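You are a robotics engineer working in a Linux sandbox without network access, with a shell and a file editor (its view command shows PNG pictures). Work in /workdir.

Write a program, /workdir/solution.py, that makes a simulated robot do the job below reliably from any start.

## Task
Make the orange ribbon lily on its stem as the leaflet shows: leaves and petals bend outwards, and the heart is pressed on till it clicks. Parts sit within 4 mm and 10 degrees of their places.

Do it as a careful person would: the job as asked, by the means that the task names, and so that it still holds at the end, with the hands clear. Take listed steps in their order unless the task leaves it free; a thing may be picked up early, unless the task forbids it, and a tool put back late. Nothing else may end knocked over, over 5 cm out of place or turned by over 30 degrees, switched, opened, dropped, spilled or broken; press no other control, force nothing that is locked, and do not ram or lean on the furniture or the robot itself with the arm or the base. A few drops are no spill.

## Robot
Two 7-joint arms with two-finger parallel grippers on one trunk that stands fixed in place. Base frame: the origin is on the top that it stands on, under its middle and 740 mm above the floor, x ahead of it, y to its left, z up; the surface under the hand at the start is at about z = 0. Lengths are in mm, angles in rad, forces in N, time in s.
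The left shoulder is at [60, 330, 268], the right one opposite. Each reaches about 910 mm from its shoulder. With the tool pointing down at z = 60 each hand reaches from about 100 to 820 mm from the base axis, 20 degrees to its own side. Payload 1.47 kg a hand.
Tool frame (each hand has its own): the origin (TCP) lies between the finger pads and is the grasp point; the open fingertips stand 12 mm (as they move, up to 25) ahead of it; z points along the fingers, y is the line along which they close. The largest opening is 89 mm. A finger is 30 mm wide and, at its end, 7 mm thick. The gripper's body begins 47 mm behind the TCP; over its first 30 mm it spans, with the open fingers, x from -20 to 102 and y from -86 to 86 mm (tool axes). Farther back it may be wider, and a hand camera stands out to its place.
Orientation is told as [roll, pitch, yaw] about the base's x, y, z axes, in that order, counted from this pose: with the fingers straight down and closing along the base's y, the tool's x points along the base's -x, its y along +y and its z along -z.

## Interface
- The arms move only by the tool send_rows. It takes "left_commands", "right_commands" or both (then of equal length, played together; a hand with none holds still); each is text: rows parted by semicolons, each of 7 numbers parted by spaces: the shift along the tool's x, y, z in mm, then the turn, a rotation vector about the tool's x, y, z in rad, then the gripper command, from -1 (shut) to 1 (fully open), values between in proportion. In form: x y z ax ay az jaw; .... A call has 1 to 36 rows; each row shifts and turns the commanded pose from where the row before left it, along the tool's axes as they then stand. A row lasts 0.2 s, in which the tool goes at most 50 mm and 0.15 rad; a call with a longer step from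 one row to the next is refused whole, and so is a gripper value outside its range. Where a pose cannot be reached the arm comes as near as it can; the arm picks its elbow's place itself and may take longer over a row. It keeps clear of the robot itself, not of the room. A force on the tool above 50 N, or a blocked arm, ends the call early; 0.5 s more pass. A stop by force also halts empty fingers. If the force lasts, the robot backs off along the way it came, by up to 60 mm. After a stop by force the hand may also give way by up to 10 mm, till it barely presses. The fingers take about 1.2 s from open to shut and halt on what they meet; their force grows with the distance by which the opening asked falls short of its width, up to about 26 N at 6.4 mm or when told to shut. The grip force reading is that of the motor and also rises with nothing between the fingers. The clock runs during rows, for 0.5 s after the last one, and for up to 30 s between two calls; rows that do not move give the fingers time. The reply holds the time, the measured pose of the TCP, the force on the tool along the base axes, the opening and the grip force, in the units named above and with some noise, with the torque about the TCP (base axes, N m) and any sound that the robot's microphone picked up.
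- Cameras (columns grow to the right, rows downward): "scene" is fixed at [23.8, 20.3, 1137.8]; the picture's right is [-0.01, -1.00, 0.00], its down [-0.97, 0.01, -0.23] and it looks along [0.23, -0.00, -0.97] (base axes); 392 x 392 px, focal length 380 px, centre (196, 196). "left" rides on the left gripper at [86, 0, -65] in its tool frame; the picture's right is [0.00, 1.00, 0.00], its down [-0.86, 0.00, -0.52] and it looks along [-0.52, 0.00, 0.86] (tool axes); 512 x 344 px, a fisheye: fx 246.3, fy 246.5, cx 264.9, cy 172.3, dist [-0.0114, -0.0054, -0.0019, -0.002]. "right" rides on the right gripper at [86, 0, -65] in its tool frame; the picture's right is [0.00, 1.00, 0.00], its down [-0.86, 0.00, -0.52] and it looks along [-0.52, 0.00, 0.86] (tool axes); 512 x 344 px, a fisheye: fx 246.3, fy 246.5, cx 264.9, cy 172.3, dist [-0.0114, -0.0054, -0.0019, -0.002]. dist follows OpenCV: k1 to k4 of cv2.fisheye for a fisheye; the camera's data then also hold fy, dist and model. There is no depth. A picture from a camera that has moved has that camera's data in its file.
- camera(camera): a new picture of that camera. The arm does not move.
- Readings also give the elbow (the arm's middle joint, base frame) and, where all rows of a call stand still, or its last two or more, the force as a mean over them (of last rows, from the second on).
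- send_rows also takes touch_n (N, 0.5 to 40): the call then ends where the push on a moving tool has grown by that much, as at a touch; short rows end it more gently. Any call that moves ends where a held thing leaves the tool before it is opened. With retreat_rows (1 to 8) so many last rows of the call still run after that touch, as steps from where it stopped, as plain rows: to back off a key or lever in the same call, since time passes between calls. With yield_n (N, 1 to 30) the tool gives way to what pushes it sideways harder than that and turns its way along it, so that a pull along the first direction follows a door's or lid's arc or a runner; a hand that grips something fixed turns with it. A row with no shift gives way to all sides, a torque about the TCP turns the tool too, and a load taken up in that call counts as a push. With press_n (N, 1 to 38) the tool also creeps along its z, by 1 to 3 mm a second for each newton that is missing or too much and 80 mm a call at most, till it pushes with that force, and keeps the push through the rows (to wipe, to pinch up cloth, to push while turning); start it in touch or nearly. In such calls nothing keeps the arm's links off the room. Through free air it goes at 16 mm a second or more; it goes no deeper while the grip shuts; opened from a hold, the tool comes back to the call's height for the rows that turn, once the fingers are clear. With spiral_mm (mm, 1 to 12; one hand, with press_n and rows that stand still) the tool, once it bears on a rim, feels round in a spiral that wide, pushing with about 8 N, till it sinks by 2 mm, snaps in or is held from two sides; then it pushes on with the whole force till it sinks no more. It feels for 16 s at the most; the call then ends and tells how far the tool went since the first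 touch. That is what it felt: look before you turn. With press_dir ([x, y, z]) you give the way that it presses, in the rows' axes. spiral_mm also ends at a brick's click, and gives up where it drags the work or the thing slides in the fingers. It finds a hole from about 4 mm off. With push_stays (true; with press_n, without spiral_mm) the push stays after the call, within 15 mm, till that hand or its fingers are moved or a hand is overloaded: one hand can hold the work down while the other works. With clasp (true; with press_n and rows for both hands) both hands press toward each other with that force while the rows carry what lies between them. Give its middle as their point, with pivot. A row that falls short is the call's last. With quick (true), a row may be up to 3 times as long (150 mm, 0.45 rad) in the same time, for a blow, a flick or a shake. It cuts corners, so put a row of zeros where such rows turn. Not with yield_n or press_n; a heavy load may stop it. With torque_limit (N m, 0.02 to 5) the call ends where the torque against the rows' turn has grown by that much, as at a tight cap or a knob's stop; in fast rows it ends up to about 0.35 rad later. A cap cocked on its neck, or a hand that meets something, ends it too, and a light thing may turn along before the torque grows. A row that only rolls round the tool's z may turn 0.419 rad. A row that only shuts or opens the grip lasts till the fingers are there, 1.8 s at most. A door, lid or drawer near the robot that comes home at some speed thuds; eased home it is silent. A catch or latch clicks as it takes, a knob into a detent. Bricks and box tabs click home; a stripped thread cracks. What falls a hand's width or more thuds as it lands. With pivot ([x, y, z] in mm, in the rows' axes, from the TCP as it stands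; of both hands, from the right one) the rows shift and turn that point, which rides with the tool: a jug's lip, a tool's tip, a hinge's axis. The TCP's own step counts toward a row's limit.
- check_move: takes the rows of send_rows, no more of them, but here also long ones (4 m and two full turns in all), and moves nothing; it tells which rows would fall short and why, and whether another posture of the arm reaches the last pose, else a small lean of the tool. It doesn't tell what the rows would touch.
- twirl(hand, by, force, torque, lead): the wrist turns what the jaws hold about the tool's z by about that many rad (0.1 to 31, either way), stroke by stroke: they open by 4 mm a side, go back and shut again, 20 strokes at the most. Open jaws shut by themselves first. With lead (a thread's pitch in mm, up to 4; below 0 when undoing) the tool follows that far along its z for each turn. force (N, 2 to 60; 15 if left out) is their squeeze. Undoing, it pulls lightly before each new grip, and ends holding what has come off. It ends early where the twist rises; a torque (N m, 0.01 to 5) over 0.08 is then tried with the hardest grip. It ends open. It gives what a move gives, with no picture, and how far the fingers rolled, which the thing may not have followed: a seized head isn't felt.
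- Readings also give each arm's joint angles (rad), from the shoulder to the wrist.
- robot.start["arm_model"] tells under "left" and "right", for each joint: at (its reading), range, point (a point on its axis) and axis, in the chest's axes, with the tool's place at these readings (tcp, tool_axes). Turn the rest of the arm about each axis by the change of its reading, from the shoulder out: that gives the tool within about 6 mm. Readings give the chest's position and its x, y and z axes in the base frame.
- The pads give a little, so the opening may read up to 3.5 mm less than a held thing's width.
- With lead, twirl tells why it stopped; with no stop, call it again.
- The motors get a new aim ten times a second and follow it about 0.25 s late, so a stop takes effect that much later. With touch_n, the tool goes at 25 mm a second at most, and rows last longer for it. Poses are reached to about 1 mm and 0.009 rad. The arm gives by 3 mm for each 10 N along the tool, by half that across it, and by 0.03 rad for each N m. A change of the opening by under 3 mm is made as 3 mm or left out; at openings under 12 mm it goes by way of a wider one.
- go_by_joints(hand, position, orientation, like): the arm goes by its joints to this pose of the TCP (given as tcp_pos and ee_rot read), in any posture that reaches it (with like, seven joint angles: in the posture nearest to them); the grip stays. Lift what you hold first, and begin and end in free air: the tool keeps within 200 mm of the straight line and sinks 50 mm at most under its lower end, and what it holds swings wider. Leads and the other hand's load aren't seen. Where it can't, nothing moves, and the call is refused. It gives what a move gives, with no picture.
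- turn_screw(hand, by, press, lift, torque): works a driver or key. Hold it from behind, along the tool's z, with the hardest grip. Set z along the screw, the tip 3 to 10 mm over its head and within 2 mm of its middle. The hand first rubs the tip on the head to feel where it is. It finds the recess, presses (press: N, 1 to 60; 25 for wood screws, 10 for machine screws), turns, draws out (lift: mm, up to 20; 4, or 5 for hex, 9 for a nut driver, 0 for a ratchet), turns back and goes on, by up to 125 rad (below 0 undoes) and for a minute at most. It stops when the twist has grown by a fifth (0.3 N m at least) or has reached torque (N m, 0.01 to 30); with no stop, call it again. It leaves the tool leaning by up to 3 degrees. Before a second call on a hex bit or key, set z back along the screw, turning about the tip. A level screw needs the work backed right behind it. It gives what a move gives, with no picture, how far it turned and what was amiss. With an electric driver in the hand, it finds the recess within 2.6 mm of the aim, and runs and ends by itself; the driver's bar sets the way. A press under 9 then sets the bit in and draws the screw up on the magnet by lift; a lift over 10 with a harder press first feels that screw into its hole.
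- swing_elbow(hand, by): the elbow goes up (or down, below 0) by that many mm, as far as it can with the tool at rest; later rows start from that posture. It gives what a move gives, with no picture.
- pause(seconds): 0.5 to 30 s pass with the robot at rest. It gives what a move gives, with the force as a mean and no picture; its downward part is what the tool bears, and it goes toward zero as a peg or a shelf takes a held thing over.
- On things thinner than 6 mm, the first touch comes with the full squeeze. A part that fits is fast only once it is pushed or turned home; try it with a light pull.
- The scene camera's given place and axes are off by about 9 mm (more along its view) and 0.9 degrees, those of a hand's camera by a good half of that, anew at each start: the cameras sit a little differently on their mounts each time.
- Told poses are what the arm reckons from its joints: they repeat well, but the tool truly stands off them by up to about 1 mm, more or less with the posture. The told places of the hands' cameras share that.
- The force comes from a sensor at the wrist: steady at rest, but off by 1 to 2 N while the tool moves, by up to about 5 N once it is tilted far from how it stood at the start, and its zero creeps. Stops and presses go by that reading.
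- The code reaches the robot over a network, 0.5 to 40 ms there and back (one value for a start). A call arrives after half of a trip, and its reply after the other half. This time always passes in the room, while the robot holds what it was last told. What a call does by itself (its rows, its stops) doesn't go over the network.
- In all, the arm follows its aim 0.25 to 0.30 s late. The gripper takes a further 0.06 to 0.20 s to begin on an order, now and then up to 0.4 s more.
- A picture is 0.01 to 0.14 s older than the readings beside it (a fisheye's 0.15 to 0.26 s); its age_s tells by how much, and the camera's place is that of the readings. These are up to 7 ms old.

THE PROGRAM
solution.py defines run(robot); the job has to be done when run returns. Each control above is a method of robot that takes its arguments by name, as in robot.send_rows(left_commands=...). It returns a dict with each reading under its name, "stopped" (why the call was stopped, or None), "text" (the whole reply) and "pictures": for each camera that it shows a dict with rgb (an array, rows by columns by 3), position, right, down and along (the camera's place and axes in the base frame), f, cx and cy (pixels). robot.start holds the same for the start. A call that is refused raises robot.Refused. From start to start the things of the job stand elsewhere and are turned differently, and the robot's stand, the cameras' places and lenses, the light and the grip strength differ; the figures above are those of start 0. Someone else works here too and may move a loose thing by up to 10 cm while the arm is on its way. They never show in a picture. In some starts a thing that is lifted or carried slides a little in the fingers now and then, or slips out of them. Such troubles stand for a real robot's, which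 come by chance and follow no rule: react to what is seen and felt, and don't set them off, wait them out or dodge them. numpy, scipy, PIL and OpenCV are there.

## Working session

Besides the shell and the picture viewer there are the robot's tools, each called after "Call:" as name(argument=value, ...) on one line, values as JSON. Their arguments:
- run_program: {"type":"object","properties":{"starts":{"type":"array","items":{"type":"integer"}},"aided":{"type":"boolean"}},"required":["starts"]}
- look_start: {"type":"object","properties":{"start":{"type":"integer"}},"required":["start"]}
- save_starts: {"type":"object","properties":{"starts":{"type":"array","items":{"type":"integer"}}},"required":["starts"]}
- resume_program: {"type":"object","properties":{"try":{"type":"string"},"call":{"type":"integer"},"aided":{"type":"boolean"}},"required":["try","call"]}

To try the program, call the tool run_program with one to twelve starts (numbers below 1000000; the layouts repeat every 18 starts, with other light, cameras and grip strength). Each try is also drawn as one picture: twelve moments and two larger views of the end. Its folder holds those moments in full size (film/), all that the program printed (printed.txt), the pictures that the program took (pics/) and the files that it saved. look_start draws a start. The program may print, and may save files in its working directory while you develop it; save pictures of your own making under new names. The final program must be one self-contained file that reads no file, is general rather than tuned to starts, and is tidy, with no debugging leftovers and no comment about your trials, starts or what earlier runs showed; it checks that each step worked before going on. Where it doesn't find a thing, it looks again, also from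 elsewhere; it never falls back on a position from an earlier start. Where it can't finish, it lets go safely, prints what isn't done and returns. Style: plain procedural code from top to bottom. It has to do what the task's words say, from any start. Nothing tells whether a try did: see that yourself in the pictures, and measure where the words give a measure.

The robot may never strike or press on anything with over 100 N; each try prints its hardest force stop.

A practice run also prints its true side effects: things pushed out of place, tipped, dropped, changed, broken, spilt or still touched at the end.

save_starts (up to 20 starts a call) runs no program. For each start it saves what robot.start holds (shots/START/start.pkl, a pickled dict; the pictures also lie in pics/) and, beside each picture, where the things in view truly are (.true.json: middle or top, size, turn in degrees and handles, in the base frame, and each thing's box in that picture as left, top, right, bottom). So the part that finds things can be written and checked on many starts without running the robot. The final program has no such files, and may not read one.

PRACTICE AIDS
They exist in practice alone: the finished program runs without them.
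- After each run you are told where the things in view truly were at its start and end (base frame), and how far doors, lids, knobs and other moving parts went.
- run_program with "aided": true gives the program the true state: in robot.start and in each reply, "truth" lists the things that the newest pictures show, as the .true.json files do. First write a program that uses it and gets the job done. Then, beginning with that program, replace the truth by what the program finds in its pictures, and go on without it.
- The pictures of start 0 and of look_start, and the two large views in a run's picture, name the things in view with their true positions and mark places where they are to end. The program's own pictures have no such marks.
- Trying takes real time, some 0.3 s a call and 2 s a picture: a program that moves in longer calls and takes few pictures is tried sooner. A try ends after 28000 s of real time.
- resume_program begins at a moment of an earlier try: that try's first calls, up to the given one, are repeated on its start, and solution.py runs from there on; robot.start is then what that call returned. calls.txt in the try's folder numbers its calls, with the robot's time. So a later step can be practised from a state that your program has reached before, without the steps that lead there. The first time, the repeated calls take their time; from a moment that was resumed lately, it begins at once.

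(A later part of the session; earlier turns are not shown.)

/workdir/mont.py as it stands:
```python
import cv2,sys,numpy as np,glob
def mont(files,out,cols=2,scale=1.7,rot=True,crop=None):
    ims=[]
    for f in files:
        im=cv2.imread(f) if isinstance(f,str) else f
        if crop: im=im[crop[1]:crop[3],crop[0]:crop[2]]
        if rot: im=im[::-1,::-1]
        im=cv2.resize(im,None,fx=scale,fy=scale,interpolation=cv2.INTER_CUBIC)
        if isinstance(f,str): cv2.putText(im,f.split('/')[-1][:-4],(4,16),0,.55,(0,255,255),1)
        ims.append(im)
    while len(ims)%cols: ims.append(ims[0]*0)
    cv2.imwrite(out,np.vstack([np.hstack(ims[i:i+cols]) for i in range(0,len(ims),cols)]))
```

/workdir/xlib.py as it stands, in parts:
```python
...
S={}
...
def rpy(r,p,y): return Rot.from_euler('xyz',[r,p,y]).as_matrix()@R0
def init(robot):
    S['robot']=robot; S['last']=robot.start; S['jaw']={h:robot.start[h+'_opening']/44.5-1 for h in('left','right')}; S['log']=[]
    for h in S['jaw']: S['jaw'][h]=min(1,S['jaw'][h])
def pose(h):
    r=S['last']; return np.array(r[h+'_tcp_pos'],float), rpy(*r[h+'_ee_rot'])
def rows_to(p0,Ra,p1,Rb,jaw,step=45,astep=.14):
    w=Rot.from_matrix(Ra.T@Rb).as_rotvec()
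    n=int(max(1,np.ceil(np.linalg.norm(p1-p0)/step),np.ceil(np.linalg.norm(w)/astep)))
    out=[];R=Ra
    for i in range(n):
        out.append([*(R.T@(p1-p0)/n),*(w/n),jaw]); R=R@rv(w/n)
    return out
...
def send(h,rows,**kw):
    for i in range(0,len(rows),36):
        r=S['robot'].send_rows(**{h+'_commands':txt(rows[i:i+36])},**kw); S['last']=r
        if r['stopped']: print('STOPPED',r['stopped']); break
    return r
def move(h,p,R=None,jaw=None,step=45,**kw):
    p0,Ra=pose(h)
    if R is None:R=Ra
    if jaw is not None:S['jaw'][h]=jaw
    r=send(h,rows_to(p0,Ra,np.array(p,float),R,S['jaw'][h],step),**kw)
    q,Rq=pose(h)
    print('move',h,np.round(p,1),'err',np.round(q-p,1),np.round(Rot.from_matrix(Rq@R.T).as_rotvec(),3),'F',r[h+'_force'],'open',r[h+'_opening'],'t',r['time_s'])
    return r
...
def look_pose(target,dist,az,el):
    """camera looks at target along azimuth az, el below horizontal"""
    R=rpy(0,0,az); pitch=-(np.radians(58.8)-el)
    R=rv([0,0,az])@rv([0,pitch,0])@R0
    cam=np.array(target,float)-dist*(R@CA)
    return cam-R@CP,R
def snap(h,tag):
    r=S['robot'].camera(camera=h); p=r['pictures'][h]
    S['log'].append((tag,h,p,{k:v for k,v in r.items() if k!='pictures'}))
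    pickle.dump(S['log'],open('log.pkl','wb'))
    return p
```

View /workdir/v/a.png

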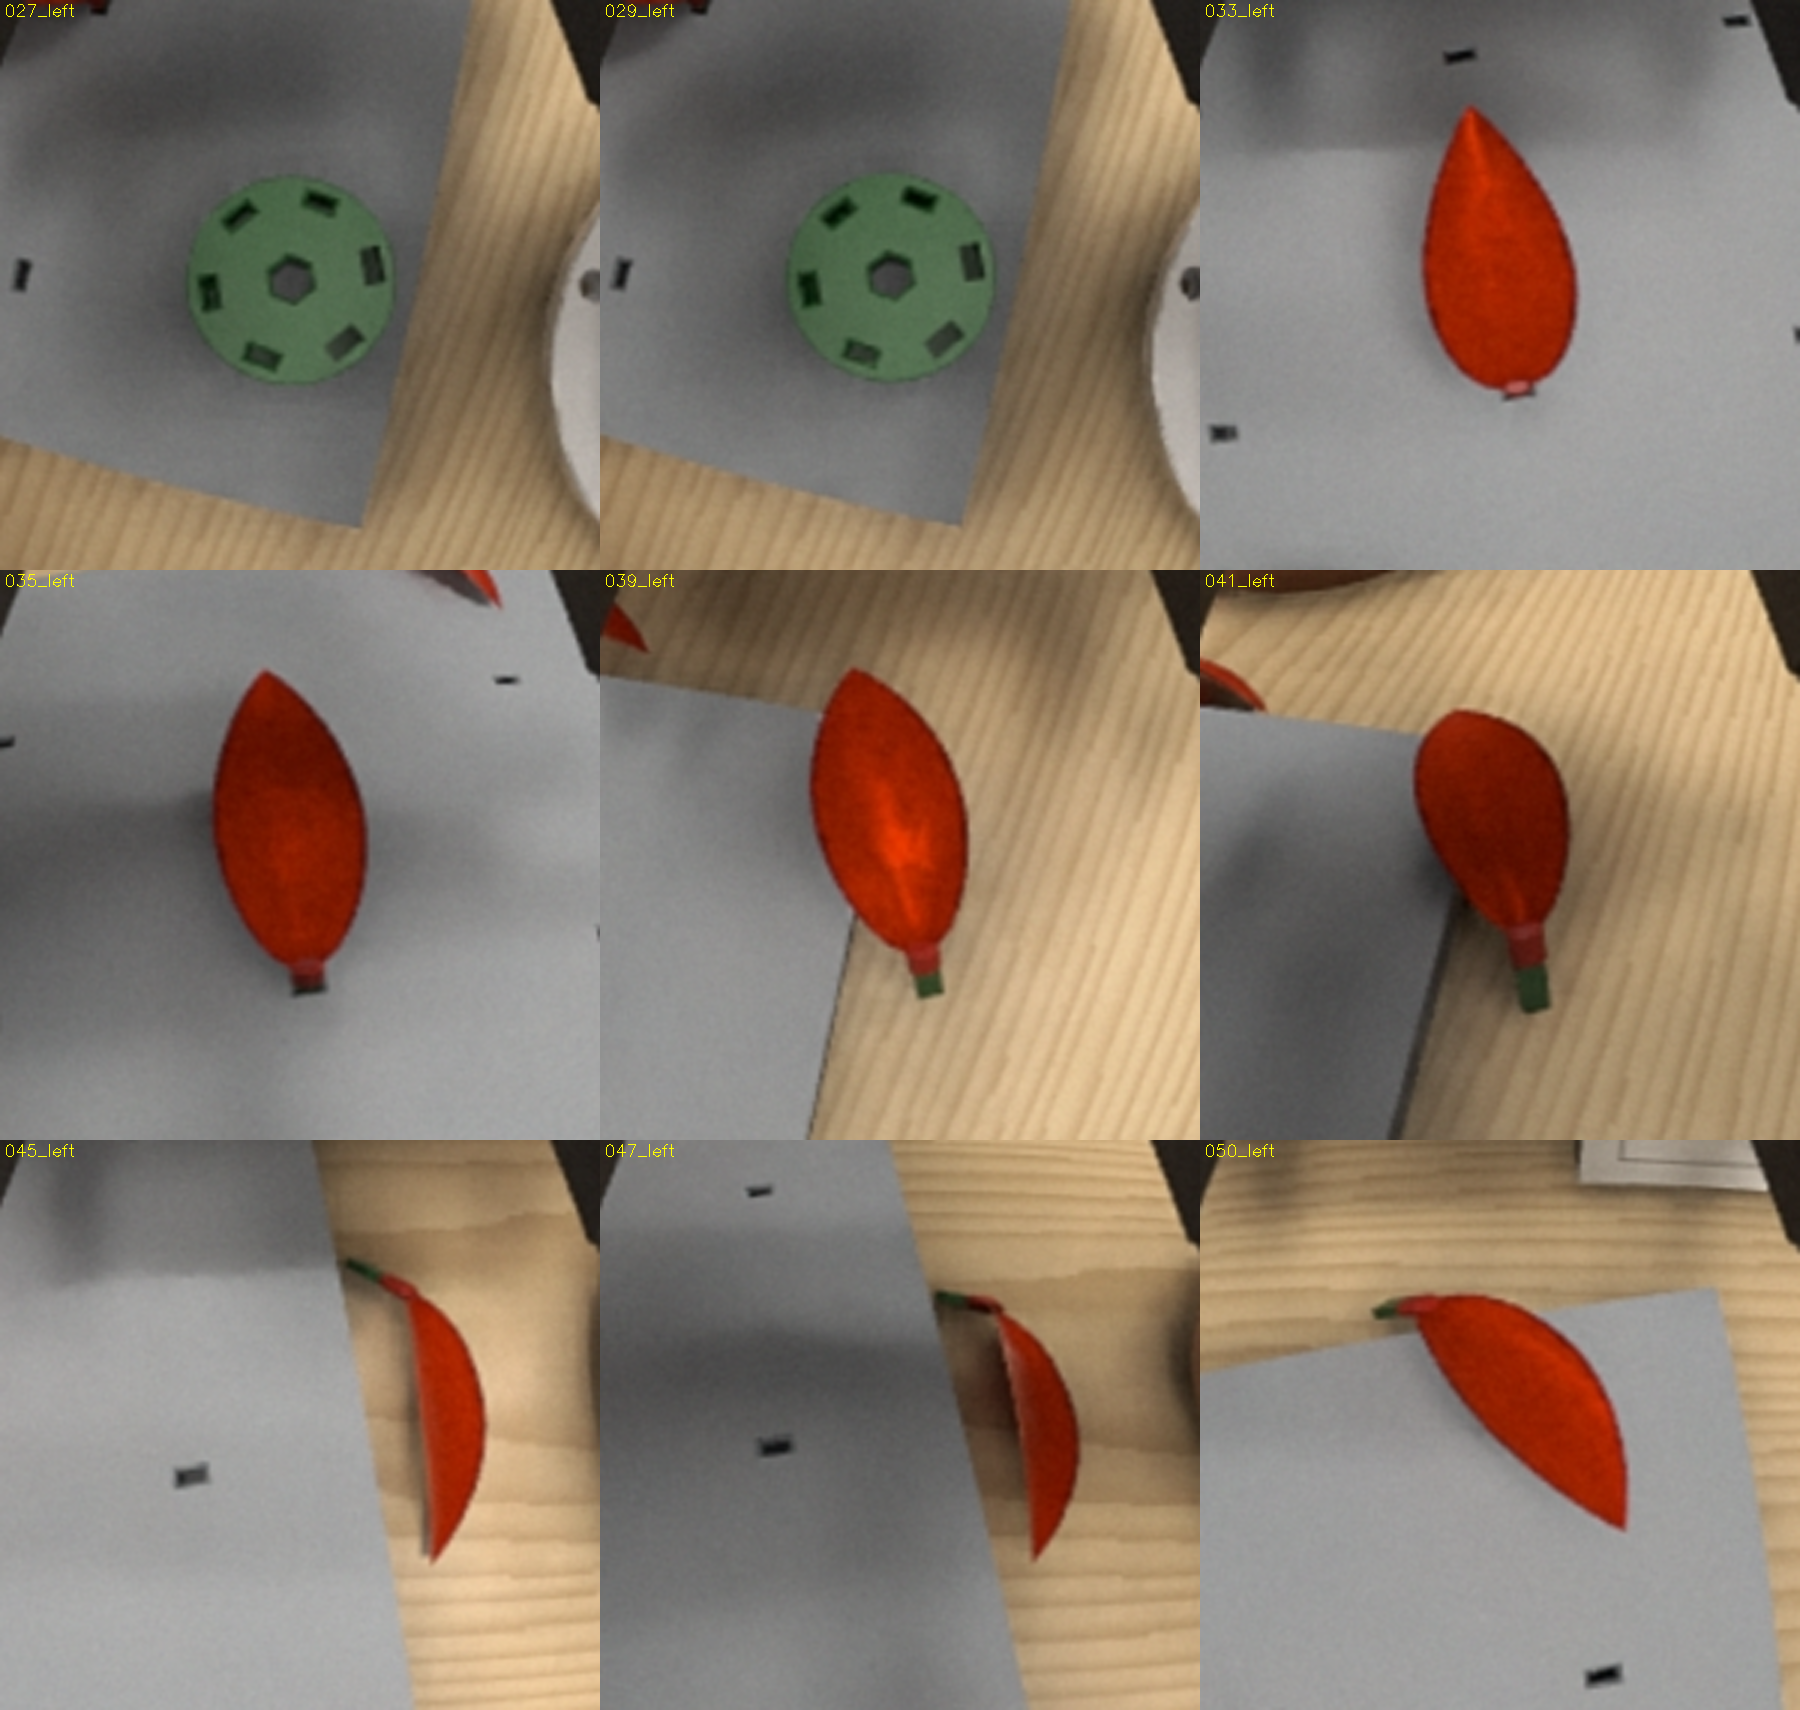

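View /workdir/v/b.png

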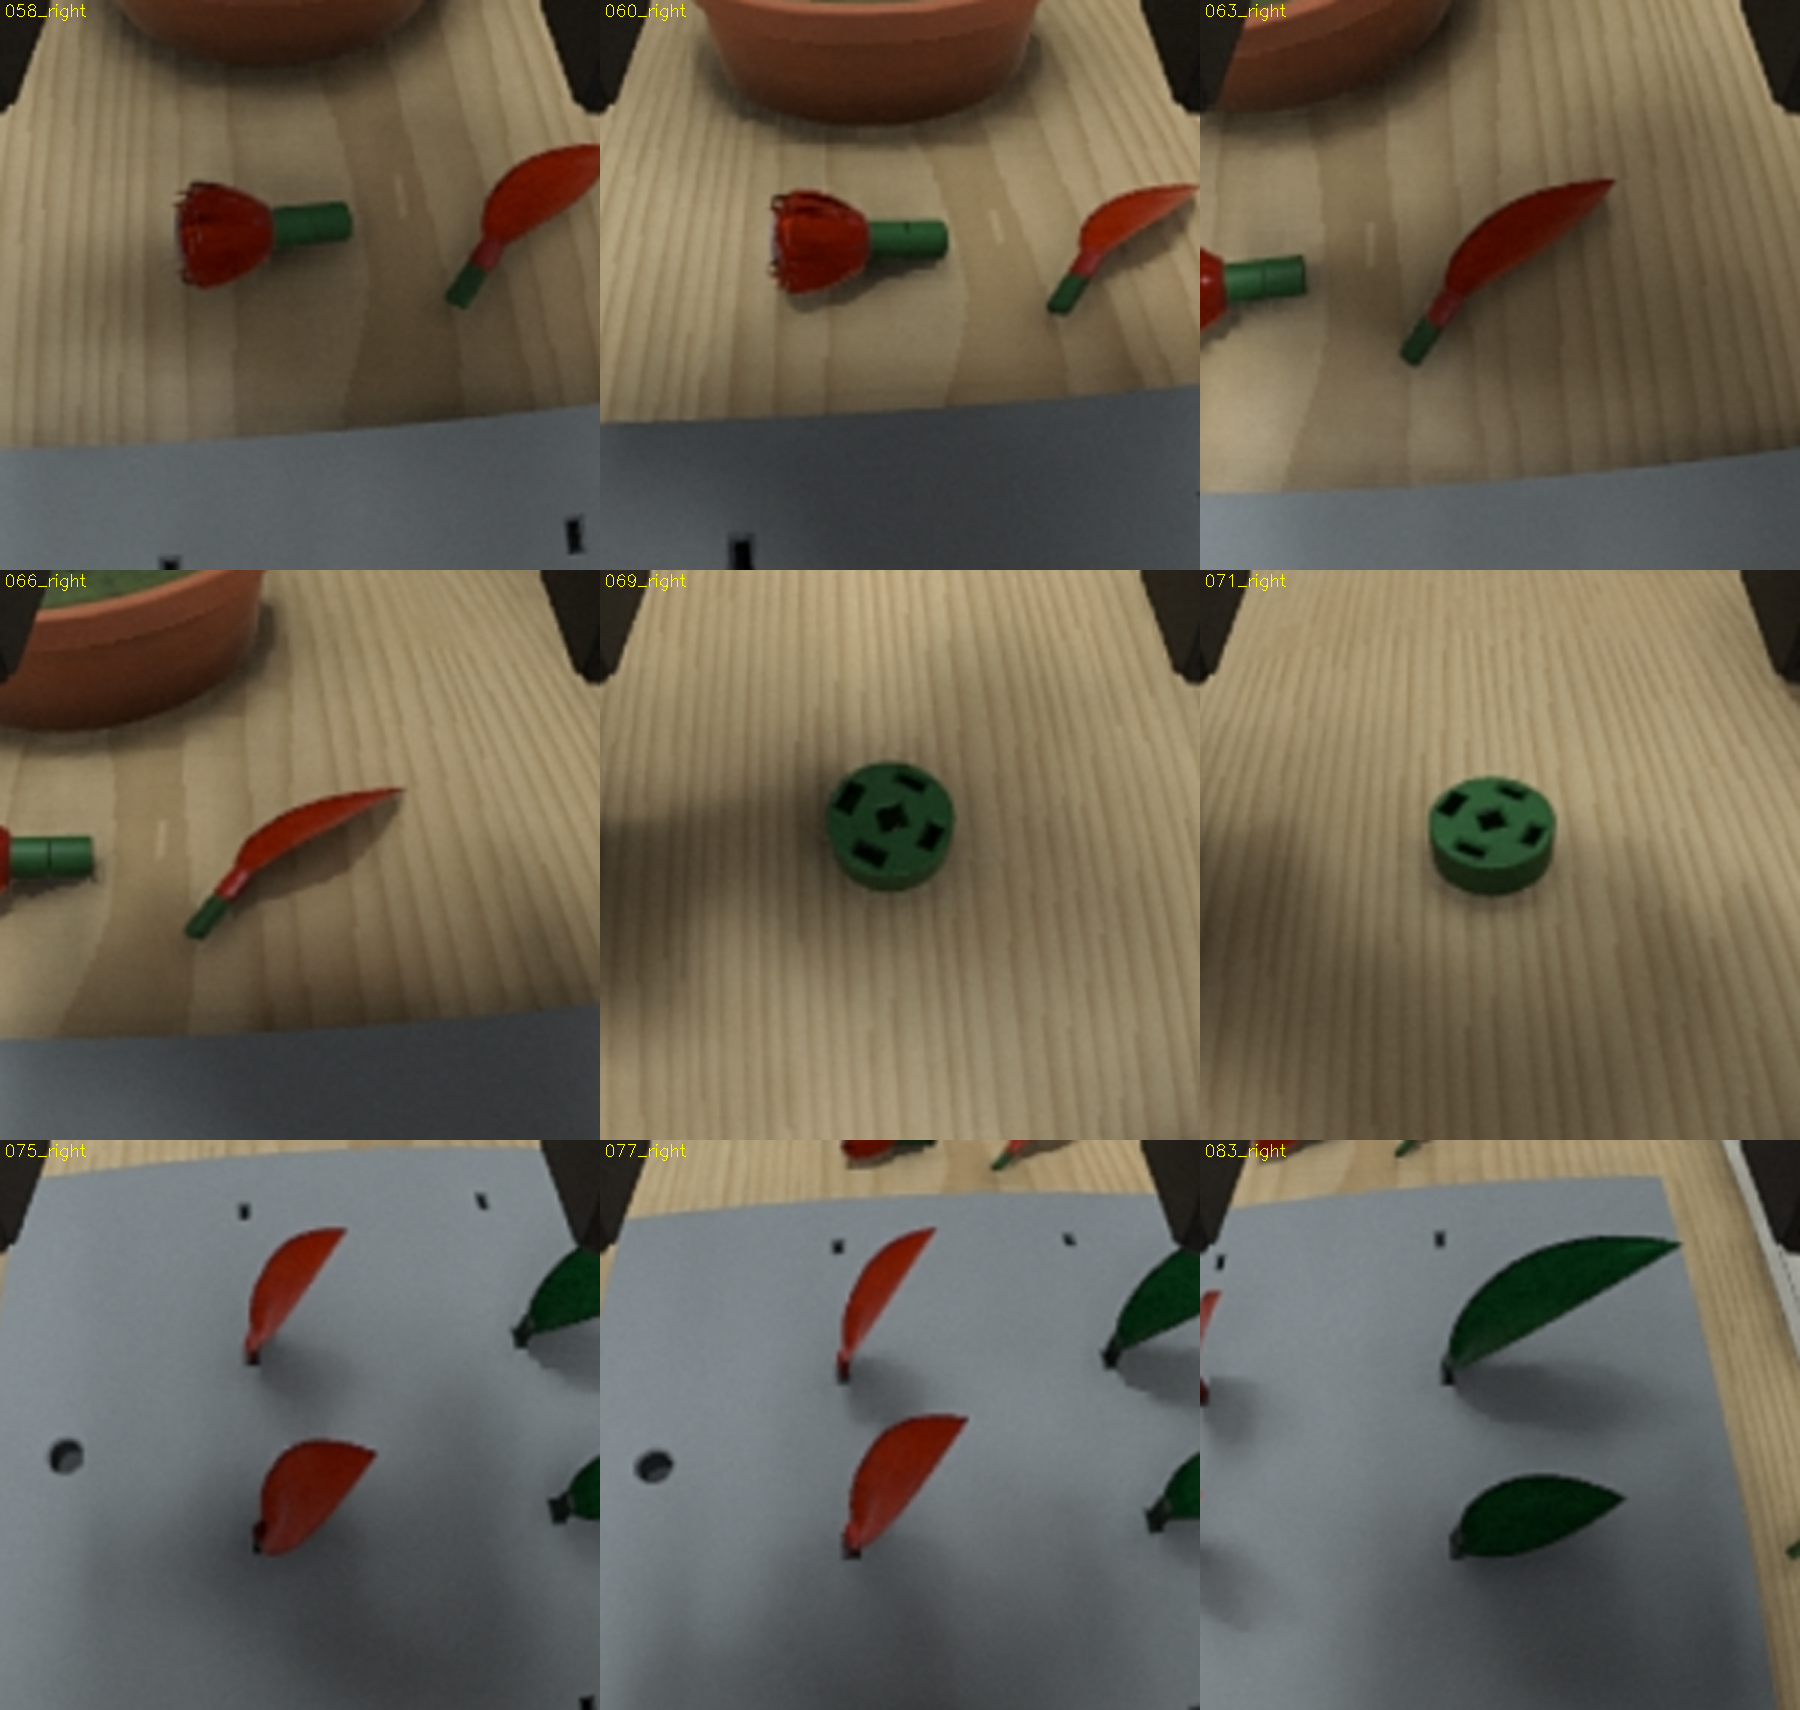

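```bash
cd /workdir; cat > x2.py <<'E'
def go(h,p,R,up=240):
    q,Rq=pose(h)
    rows=rows_to(q,Rq,np.array(p,float),R,S['jaw'][h])
    return move(h,p,R)
def run(robot):
    init(robot)
    move('right',[350,-330,330])
    c=robot.check_move(left_commands='0 0 200 0 0 0 1; 0 600 0 0 0 0 1'); print(c)
    c=robot.check_move(left_commands='0 0 100 0 0 0 1; 0 0 0 0 0 -2 1; 0 0 0 0 0 -2 1'); print(c)
    c=robot.check_move(left_commands='0 0 100 0 0 0 1'); print(c)
    # wide petal in the left rack
    t=[288,312,32]
    move('left',[330,312,250])
    for az,el,d in((0.16,100,150),(0.16,75,150),(0.16,45,155),(0.8,40,160),(1.73,25,165),(1.73,50,155),(1.73,75,150),(2.4,40,160),(3.0,30,170),(3.0,60,160)):
        p,R=look_pose(t,d,az,np.radians(el)); go('left',p,R); snap('left','wide')
    move('left',[330,312,250]); move('left',[330,312,250],rpy(0,0,1.5)); move('left',[330,312,250],rpy(0,0,0))
    t=[292,78,150]
    move('left',[330,200,300])
    for az,el,d in((0,90,150),(0,60,150),(0,40,150),(-0.7,40,150),(-1.36,25,150),(-1.36,60,150),(-1.36,90,150)):
        p,R=look_pose(t,d,az,np.radians(el)); go('left',p,R); snap('left','pot')
    p,R=look_pose([292,78,90],190,-1.36,np.radians(20)); move('left',[290,200,260]); go('left',p,R); snap('left','pot')
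    move('left',[330,250,280]); move('left',[330,250,280],rpy(0,0,0))
    for j in (0.5,0,-0.3,-0.6,-1):
        send('left',[[0,0,0,0,0,0,j]]*3); p=snap('left','jaw'); print(j,S['last']['left_opening'],S['last']['left_gripper_force'])
    S['jaw']['left']=1
    move('left',[330,400,300],jaw=1)
    for t in ([273,-171,45],[377,-195,45]):
        move('right',[350,-200,260],rpy(0,0,0))
        for az,el,d in((0,100,155),(0,70,160),(0,40,165),(-0.8,40,165),(-1.57,25,175),(-1.57,55,165),(-1.57,85,160),(-2.4,45,170),(-3.0,40,175)):
            p,R=look_pose(t,d,az,np.radians(el)); go('right',p,R); snap('right','rack')
        move('right',[350,-200,260]); move('right',[350,-200,260],rpy(0,0,-1.5))
    move('right',[350,-200,260],rpy(0,0,0))
    # grasp test
    R=rpy(0,0,np.radians(9)); c=np.array([285,311.5,0])
    move('left',c+[0,0,130],R,jaw=0.2); move('left',c+[0,0,56],R); snap('left','pre')
    r=send('left',[[0,0,0,0,0,0,-1]]*2); S['jaw']['left']=-1; print(r['text']); snap('left','gripped')
    move('left',c+[0,0,120],R); snap('left','lifted')
    p,Rr=look_pose([400,60,250],200,np.radians(99),np.radians(15))
    move('left',[380,250,120],R); snap('left','moved')
    move('left',[330,340,90],R); snap('left','over')
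    for z in (72,71,70,69,68,67,66,65,64,63,62,60,58):
        move('left',[330,340,z],R); r=robot.pause(seconds=0.5); print('   ',r['left_force'],r['left_moment'],r['left_opening'])
        if z in(70,66,62,58): snap('left','push')
    move('left',[330,340,90],R); snap('left','after')
E
cat xlib.py x2.py > solution.py; python3 -c "import numpy,scipy,cv2;print(numpy.__version__,scipy.__version__,cv2.__version__)"; python3 -c "import matplotlib"
```

```text
2.3.5 1.16.1 4.12.0Traceback (most recent call last):
  File "<string>", line 1, in <module>
    import matplotlib
ModuleNotFoundError: No module named 'matplotlib'
```

Call:
run_program(starts=[0])

```text
start 0: the program ran to its end; ended at 136 s after 145 calls; force stops 0; side effects: lily outer1 is still touched; picture: runs/004_start0/film.png
truly, at the start (base frame, mm): flower pot middle [292.0, 78.0, 86.0], turned -78.0 degrees; long satin leaf middle [501.0, -248.0, 2.0], turned -56.0 degrees; long satin leaf middle [377.0, -171.0, 41.0], turned 0.0 degrees; short satin leaf middle [367.0, -229.0, 25.0], turned 0.0 degrees; short satin leaf middle [300.0, -429.0, 3.0], turned 147.0 degrees; large petal ring middle [186.0, 359.0, 21.0], turned 92.0 degrees; wide satin petal middle [357.0, 496.0, 1.0], turned -154.0 degrees; wide satin petal middle [288.0, 312.0, 29.0], turned 9.0 degrees; wide satin petal middle [415.0, 270.0, 9.0], turned -157.0 degrees; wide satin petal middle [178.0, 200.0, 6.0], turned -54.0 degrees; wide satin petal middle [288.0, 188.0, 3.0], turned 157.0 degrees; wide satin petal middle [140.0, 474.0, 1.0], turned -160.0 degrees; small petal ring middle [127.0, 0.0, 7.0], turned 14.0 degrees; upright satin petal middle [82.0, -98.0, 2.0], turned -52.0 degrees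; upright satin petal middle [273.0, -171.0, 38.0], turned 0.0 degrees; upright satin petal middle [273.0, -229.0, 38.0], turned 0.0 degrees
truly, at the end (base frame, mm): flower pot middle [292.0, 78.0, 86.0], turned -78.0 degrees; long satin leaf middle [501.0, -248.0, 2.0], turned -56.0 degrees; long satin leaf middle [377.0, -171.0, 41.0], turned 0.0 degrees; short satin leaf middle [367.0, -229.0, 25.0], turned 0.0 degrees; short satin leaf middle [300.0, -429.0, 3.0], turned 147.0 degrees; large petal ring middle [186.0, 359.0, 21.0], turned 92.0 degrees; wide satin petal middle [357.0, 496.0, 1.0], turned -154.0 degrees; wide satin petal middle [319.0, 336.0, 52.0], turned 9.0 degrees; wide satin petal middle [415.0, 270.0, 9.0], turned -158.0 degrees; wide satin petal middle [178.0, 200.0, 6.0], turned -55.0 degrees; wide satin petal middle [288.0, 188.0, 3.0], turned 157.0 degrees; wide satin petal middle [140.0, 474.0, 1.0], turned -160.0 degrees; small petal ring middle [127.0, 0.0, 7.0], turned 14.0 degrees; upright satin petal middle [82.0, -98.0, 2.0], turned -52.0 degrees; upright satin petal middle [273.0, -171.0, 38.0], turned 0.0 degrees; upright satin petal middle [273.0, -229.0, 38.0], turned 0.0 degrees
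 [1.047, -6.283]
chest position: [-0.2, 0.1, 268.2]
chest axes: [[1.0, 0.0, 0.0], [0.0, 1.0, 0.0], [0.0, 0.0, 1.0]]
move left [285.  311.5 120. ] err [-0.5 -0.6  0. ] [-0.002 -0.002 -0.002] F [-1.2, -0.2, 0.5] open 29.9 t 108.2
move left [380 250 120] err [-0.5  0.6 -0.9] [ 0.002  0.004 -0.002] F [-0.9, 0.2, 0.5] open 29.9 t 110.2
move left [330 340  90] err [ 0.9 -0.2  0. ] [ 0.002  0.004 -0.002] F [-0.7, 0.0, 0.6] open 29.9 t 112.2
move left [330 340  72] err [ 0.1  0.2 -0.2] [ 0.002 -0.003 -0.001] F [-1.0, 0.1, 0.6] open 29.9 t 113.0
    [-0.9, 0.1, 0.7] [-0.03, -0.14, 0.0] 29.9
move left [330 340  71] err [0.5 0.1 0.1] [-0.006 -0.005 -0.002] F [-1.1, -0.1, 0.6] open 29.9 t 114.8
    [-1.2, 0.0, 0.7] [-0.01, -0.18, 0.0] 29.9
move left [330 340  70] err [0.5 0.1 0.1] [0.002 0.004 0.007] F [-0.9, 0.0, 0.5] open 29.9 t 116.5
    [-0.9, 0.0, 0.5] [-0.01, -0.14, 0.01] 29.9
move left [330 340  69] err [-0.6  0.1  0. ] [ 0.003  0.004 -0.002] F [-0.4, 0.1, 0.5] open 29.9 t 118.3
    [-0.5, 0.1, 0.5] [-0.02, -0.07, 0.0] 29.9
move left [330 340  68] err [0.3 0.1 0.1] [-0.006 -0.005 -0.002] F [-0.7, 0.0, 0.5] open 29.9 t 120.1
    [-0.9, 0.1, 0.6] [-0.02, -0.14, -0.01] 29.9
move left [330 340  67] err [-0.7  0.4  0. ] [ 0.004  0.005 -0.002] F [-1.0, 0.1, 0.8] open 29.9 t 121.8
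    [-1.1, 0.1, 0.9] [-0.04, -0.16, 0.0] 29.9
move left [330 340  66] err [ 0.3 -0.9  0.4] [ 0.002 -0.005  0.007] F [-0.7, 0.2, 2.0] open 29.9 t 123.6
    [-0.8, -0.1, 2.2] [-0.04, -0.14, 0.01] 29.9
move left [330 340  65] err [ 0.9 -0.4  1. ] [-0.006  0.006 -0.   ] F [0.5, -2.1, 5.0] open 29.9 t 125.4
    [0.0, -1.4, 5.4] [-0.13, -0.03, 0.05] 29.9
move left [330 340  64] err [0.6 0.1 1.9] [-0.004 -0.008  0.002] F [2.5, -2.1, 7.3] open 29.9 t 127.2
    [2.1, -1.6, 7.8] [-0.19, -0.08, 0.07] 29.9
move left [330 340  63] err [1.5 0.3 2.1] [ 0.003 -0.004 -0.005] F [3.5, -1.1, 12.3] open 29.9 t 128.9
    [3.1, -0.5, 11.7] [-0.16, -0.08, 0.04] 29.9
move left [330 340  62] err [2.2 1.4 1.7] [ 0.001 -0.004  0.009] F [7.1, 1.0, 17.0] open 29.9 t 130.7
    [6.4, 0.5, 15.4] [-0.08, -0.08, 0.03] 29.9
move left [330 340  60] err [2.1 1.3 1.8] [ 0.001 -0.009 -0.003] F [10.9, 2.8, 19.7] open 29.9 t 132.5
    [10.2, 2.6, 17.9] [0.01, -0.08, -0.01] 29.9
move left [330 340  58] err [1.9 1.2 1.5] [ 0.003 -0.004  0.005] F [15.2, 3.9, 22.1] open 29.9 t 134.2
    [13.6, 3.4, 19.6] [0.05, -0.17, -0.03] 29.9
move left [330 340  90] err [ -9.   -4.1 -10.8] [-0.     0.023 -0.012] F [-0.7, 0.2, 0.4] open 29.9 t 136.0
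```

```bash
cd /workdir; head -c 2500 runs/004_start0/printed.txt; grep -n -A3 -E '^(0.5|0|-0.3|-0.6|-1) ' runs/004_start0/printed.txt | cut -c1-150 | head -20; grep -E 'STOP|gripper_force' runs/004_start0/printed.txt; grep '^move' runs/004_start0/printed.txt | awk -F'err' '{print NR, $0}' | python3 -c "
import sys,re
for l in sys.stdin:
    e=[float(x) for x in re.search(r'err \[(.*?)\]',l).group(1).split()]
    if max(map(abs,e))>2: print(l[:120].strip())
"; python3 - <<'E'
from mont import *
import pickle
L=pickle.load(open('runs/004_start0/log.pkl','rb'))
print([(i,l[0]) for i,l in enumerate(L)])
im=lambda i:L[i][2]['rgb'][:,:,::-1].copy()
mont([im(i) for i in range(10)]+[im(10),im(11)],'v/a.png',4,2.4,crop=(165,80,365,270))
mont([im(i) for i in range(12,18)],'v/b.png',3,3,crop=(165,60,365,290))
mont([im(i) for i in (41,42,43,46,47,48,49,50,22)],'v/c.png',3,2,crop=(115,90,415,344))
E
```

```text
move right [ 350 -330  330] err [-0.6 -0.2 -0.2] [ 0.003 -0.003  0.001] F [-0.1, 0.2, 0.3] open 88.9 t 1.6
{'stopped': None, 'text': 'left hand would fall short: row 2 (row 2: joint 7 at its end (1 is at the shoulder); short by 70.0 mm and 0.017 rad; another posture of the arm reaches the last pose)', 'left hand would fall short': 'row 2 (row 2: joint 7 at its end (1 is at the shoulder); short by 70.0 mm and 0.017 rad; another posture of the arm reaches the last pose)', 'pictures': {}}
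{'stopped': None, 'text': 'every row is in reach', 'every row is in reach': '', 'pictures': {}}
{'stopped': None, 'text': 'every row is in reach', 'every row is in reach': '', 'pictures': {}}
move left [330 312 250] err [0.  0.1 0.5] [0.002 0.    0.   ] F [-0.7, 0.0, 0.0] open 88.9 t 4.0
move left [335.3 319.6  74.2] err [-0.4  0.5  0.4] [-0.001 -0.     0.004] F [-0.6, 0.0, 0.5] open 88.9 t 7.1
move left [313.3 316.1  90.5] err [ 0.1  0.4 -0.6] [ 0.004 -0.005 -0.006] F [-0.4, 0.0, 0.2] open 88.9 t 8.4
move left [277.6 310.3  99. ] err [-0.4 -0.5  0.5] [-0.001  0.004  0.001] F [-0.6, -0.3, 0.2] open 88.9 t 10.0
move left [273.9 297.5 101. ] err [ 1.   0.6 -0.2] [-0.004  0.002 -0.002] F [-0.4, 0.0, 0.4] open 88.9 t 11.7
move left [294.6 270.6  95.6] err [ 0.3 -0.7  0.5] [ 0.004 -0.001  0.006] F [-0.4, -0.2, 0.8] open 88.9 t 13.6
move left [288.7 307.4  99.7] err [-1.2  0.4 -0.4] [ 0.001 -0.003 -0.007] F [-0.6, 0.1, 0.6] open 88.9 t 15.0
move left [283.9 337.3  90.5] err [0.5 0.1 0. ] [-0.005 -0.003  0.006] F [-0.7, -0.4, -0.2] open 88.9 t 16.4
move left [302.9 298.4 101. ] err [ 0.3 -0.7 -0.1] [ 0.005  0.011 -0.001] F [-0.8, 0.0, 0.5] open 88.9 t 18.4
move left [328.1 306.3 101.5] err [0.5 0.3 0.4] [-0.002 -0.001 -0.001] F [-0.8, -0.2, 0.5] open 88.9 t 19.9
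move left [283.4 312.7 103.8] err [-1.1 -0.4 -0.7] [-0.003 -0.005 -0.001] F [-0.9, 0.0, 0.2] open 88.9 t 21.3
move left [330 312 250] err [ 1.  -0.3 -0.6] [ 0.001  0.003 -0.002] F [-0.6, 0.1, 0.0] open 88.9 t 22.7
move left [330 312 250] err [0.  0.4 0.9] [-0.004 -0.002  0.002] F [-0.6, -0.2, -0.3] open 88.9 t 25.4
move left [330 312 250] err [-0.4  0.1 -0.3] [ 0.     0.002 -0.002] F [-0.7, -0.1, 0.1] open 88.9 t 28.2
move left [330 200 300] err [ 0.2 -0.1  0.2] [ 0.002 -0.     0.002] F [-0.6, 0.2, 0.2] open 88.9 t 29.5
move left [331.9  78.  199.9] err [ 0.3 -0.2 -0.5] [0.002 0.003 0.001] F [-0.8, -0.2, 0.7] open 88.9 t 31.0
move left [301.6  78.  213.1] err [0.2 0.9 0.1] [-0.    -0.007 -0.005] F [-0.8, 0.0, 0.4] open 88.931:0.5 66.9 0.0
32:0 44.9 0.0
33:-0.3 30.8 0.0
34:-0.6 18.0 0.0
35:-1 0.0 20.6
36-move left [330 400 300] err [ 0.3  0.4 -0.2] [-0.004  0.002 -0.002] F [-0.7, -0.3, 0.3] open 83.2 t 57.5
37-move right [ 350 -200  260] err [0.4 0.2 0.1] [-0.002  0.005 -0.004] F [0.1, 0.4, 0.2] open 88.9 t 59.0
38-move right [ 321.8 -171.    92.1] err [ 0.2  0.6 -0.3] [ 0.003 -0.002  0.002] F [1.2, -0.3, 0.2] open 88.9 t 60.9
left_gripper_force: 25.9
right_gripper_force: 0.0
25 move left [277.2 147.2 158.2] err [ 2.4  9.  19.1] [0.223 0.044 0.001] F [-1.1, 0.0, 0.1] open 88.9 t 44.5
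26 move left [330 250 280] err [-46.5 -87.2 -93.3] [ 0.003  0.002 -0.002] F [-1.3, -0.2, 0.0] open 88.9 t 45.3
68 move left [330 340  63] err [1.5 0.3 2.1] [ 0.003 -0.004 -0.005] F [3.5, -1.1, 12.3] open 29.9 t 128.9
69 move left [330 340  62] err [2.2 1.4 1.7] [ 0.001 -0.004  0.009] F [7.1, 1.0, 17.0] open 29.9 t 130.7
70 move left [330 340  60] err [2.1 1.3 1.8] [ 0.001 -0.009 -0.003] F [10.9, 2.8, 19.7] open 29.9 t 132.5
72 move left [330 340  90] err [ -9.   -4.1 -10.8] [-0.     0.023 -0.012] F [-0.7, 0.2, 0.4] open 29.9 t 136.0
[(0, 'wide'), (1, 'wide'), (2, 'wide'), (3, 'wide'), (4, 'wide'), (5, 'wide'), (6, 'wide'), (7, 'wide'), (8, 'wide'), (9, 'wide'), (10, 'pot'), (11, 'pot'), (12, 'pot'), (13, 'pot'), (14, 'pot'), (15, 'pot'), (16, 'pot'), (17, 'pot'), (18, 'jaw'), (19, 'jaw'), (20, 'jaw'), (21, 'jaw'), (22, 'jaw'), (23, 'rack'), (24, 'rack'), (25, 'rack'), (26, 'rack'), (27, 'rack'), (28, 'rack'), (29, 'rack'), (30, 'rack'), (31, 'rack'), (32, 'rack'), (33, 'rack'), (34, 'rack'), (35, 'rack'), (36, 'rack'), (37, 'rack'), (38, 'rack'), (39, 'rack'), (40, 'rack'), (41, 'pre'), (42, 'gripped'), (43, 'lifted'), (44, 'moved'), (45, 'over'), (46, 'push'), (47, 'push'), (48, 'push'), (49, 'push'), (50, 'after')]
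```

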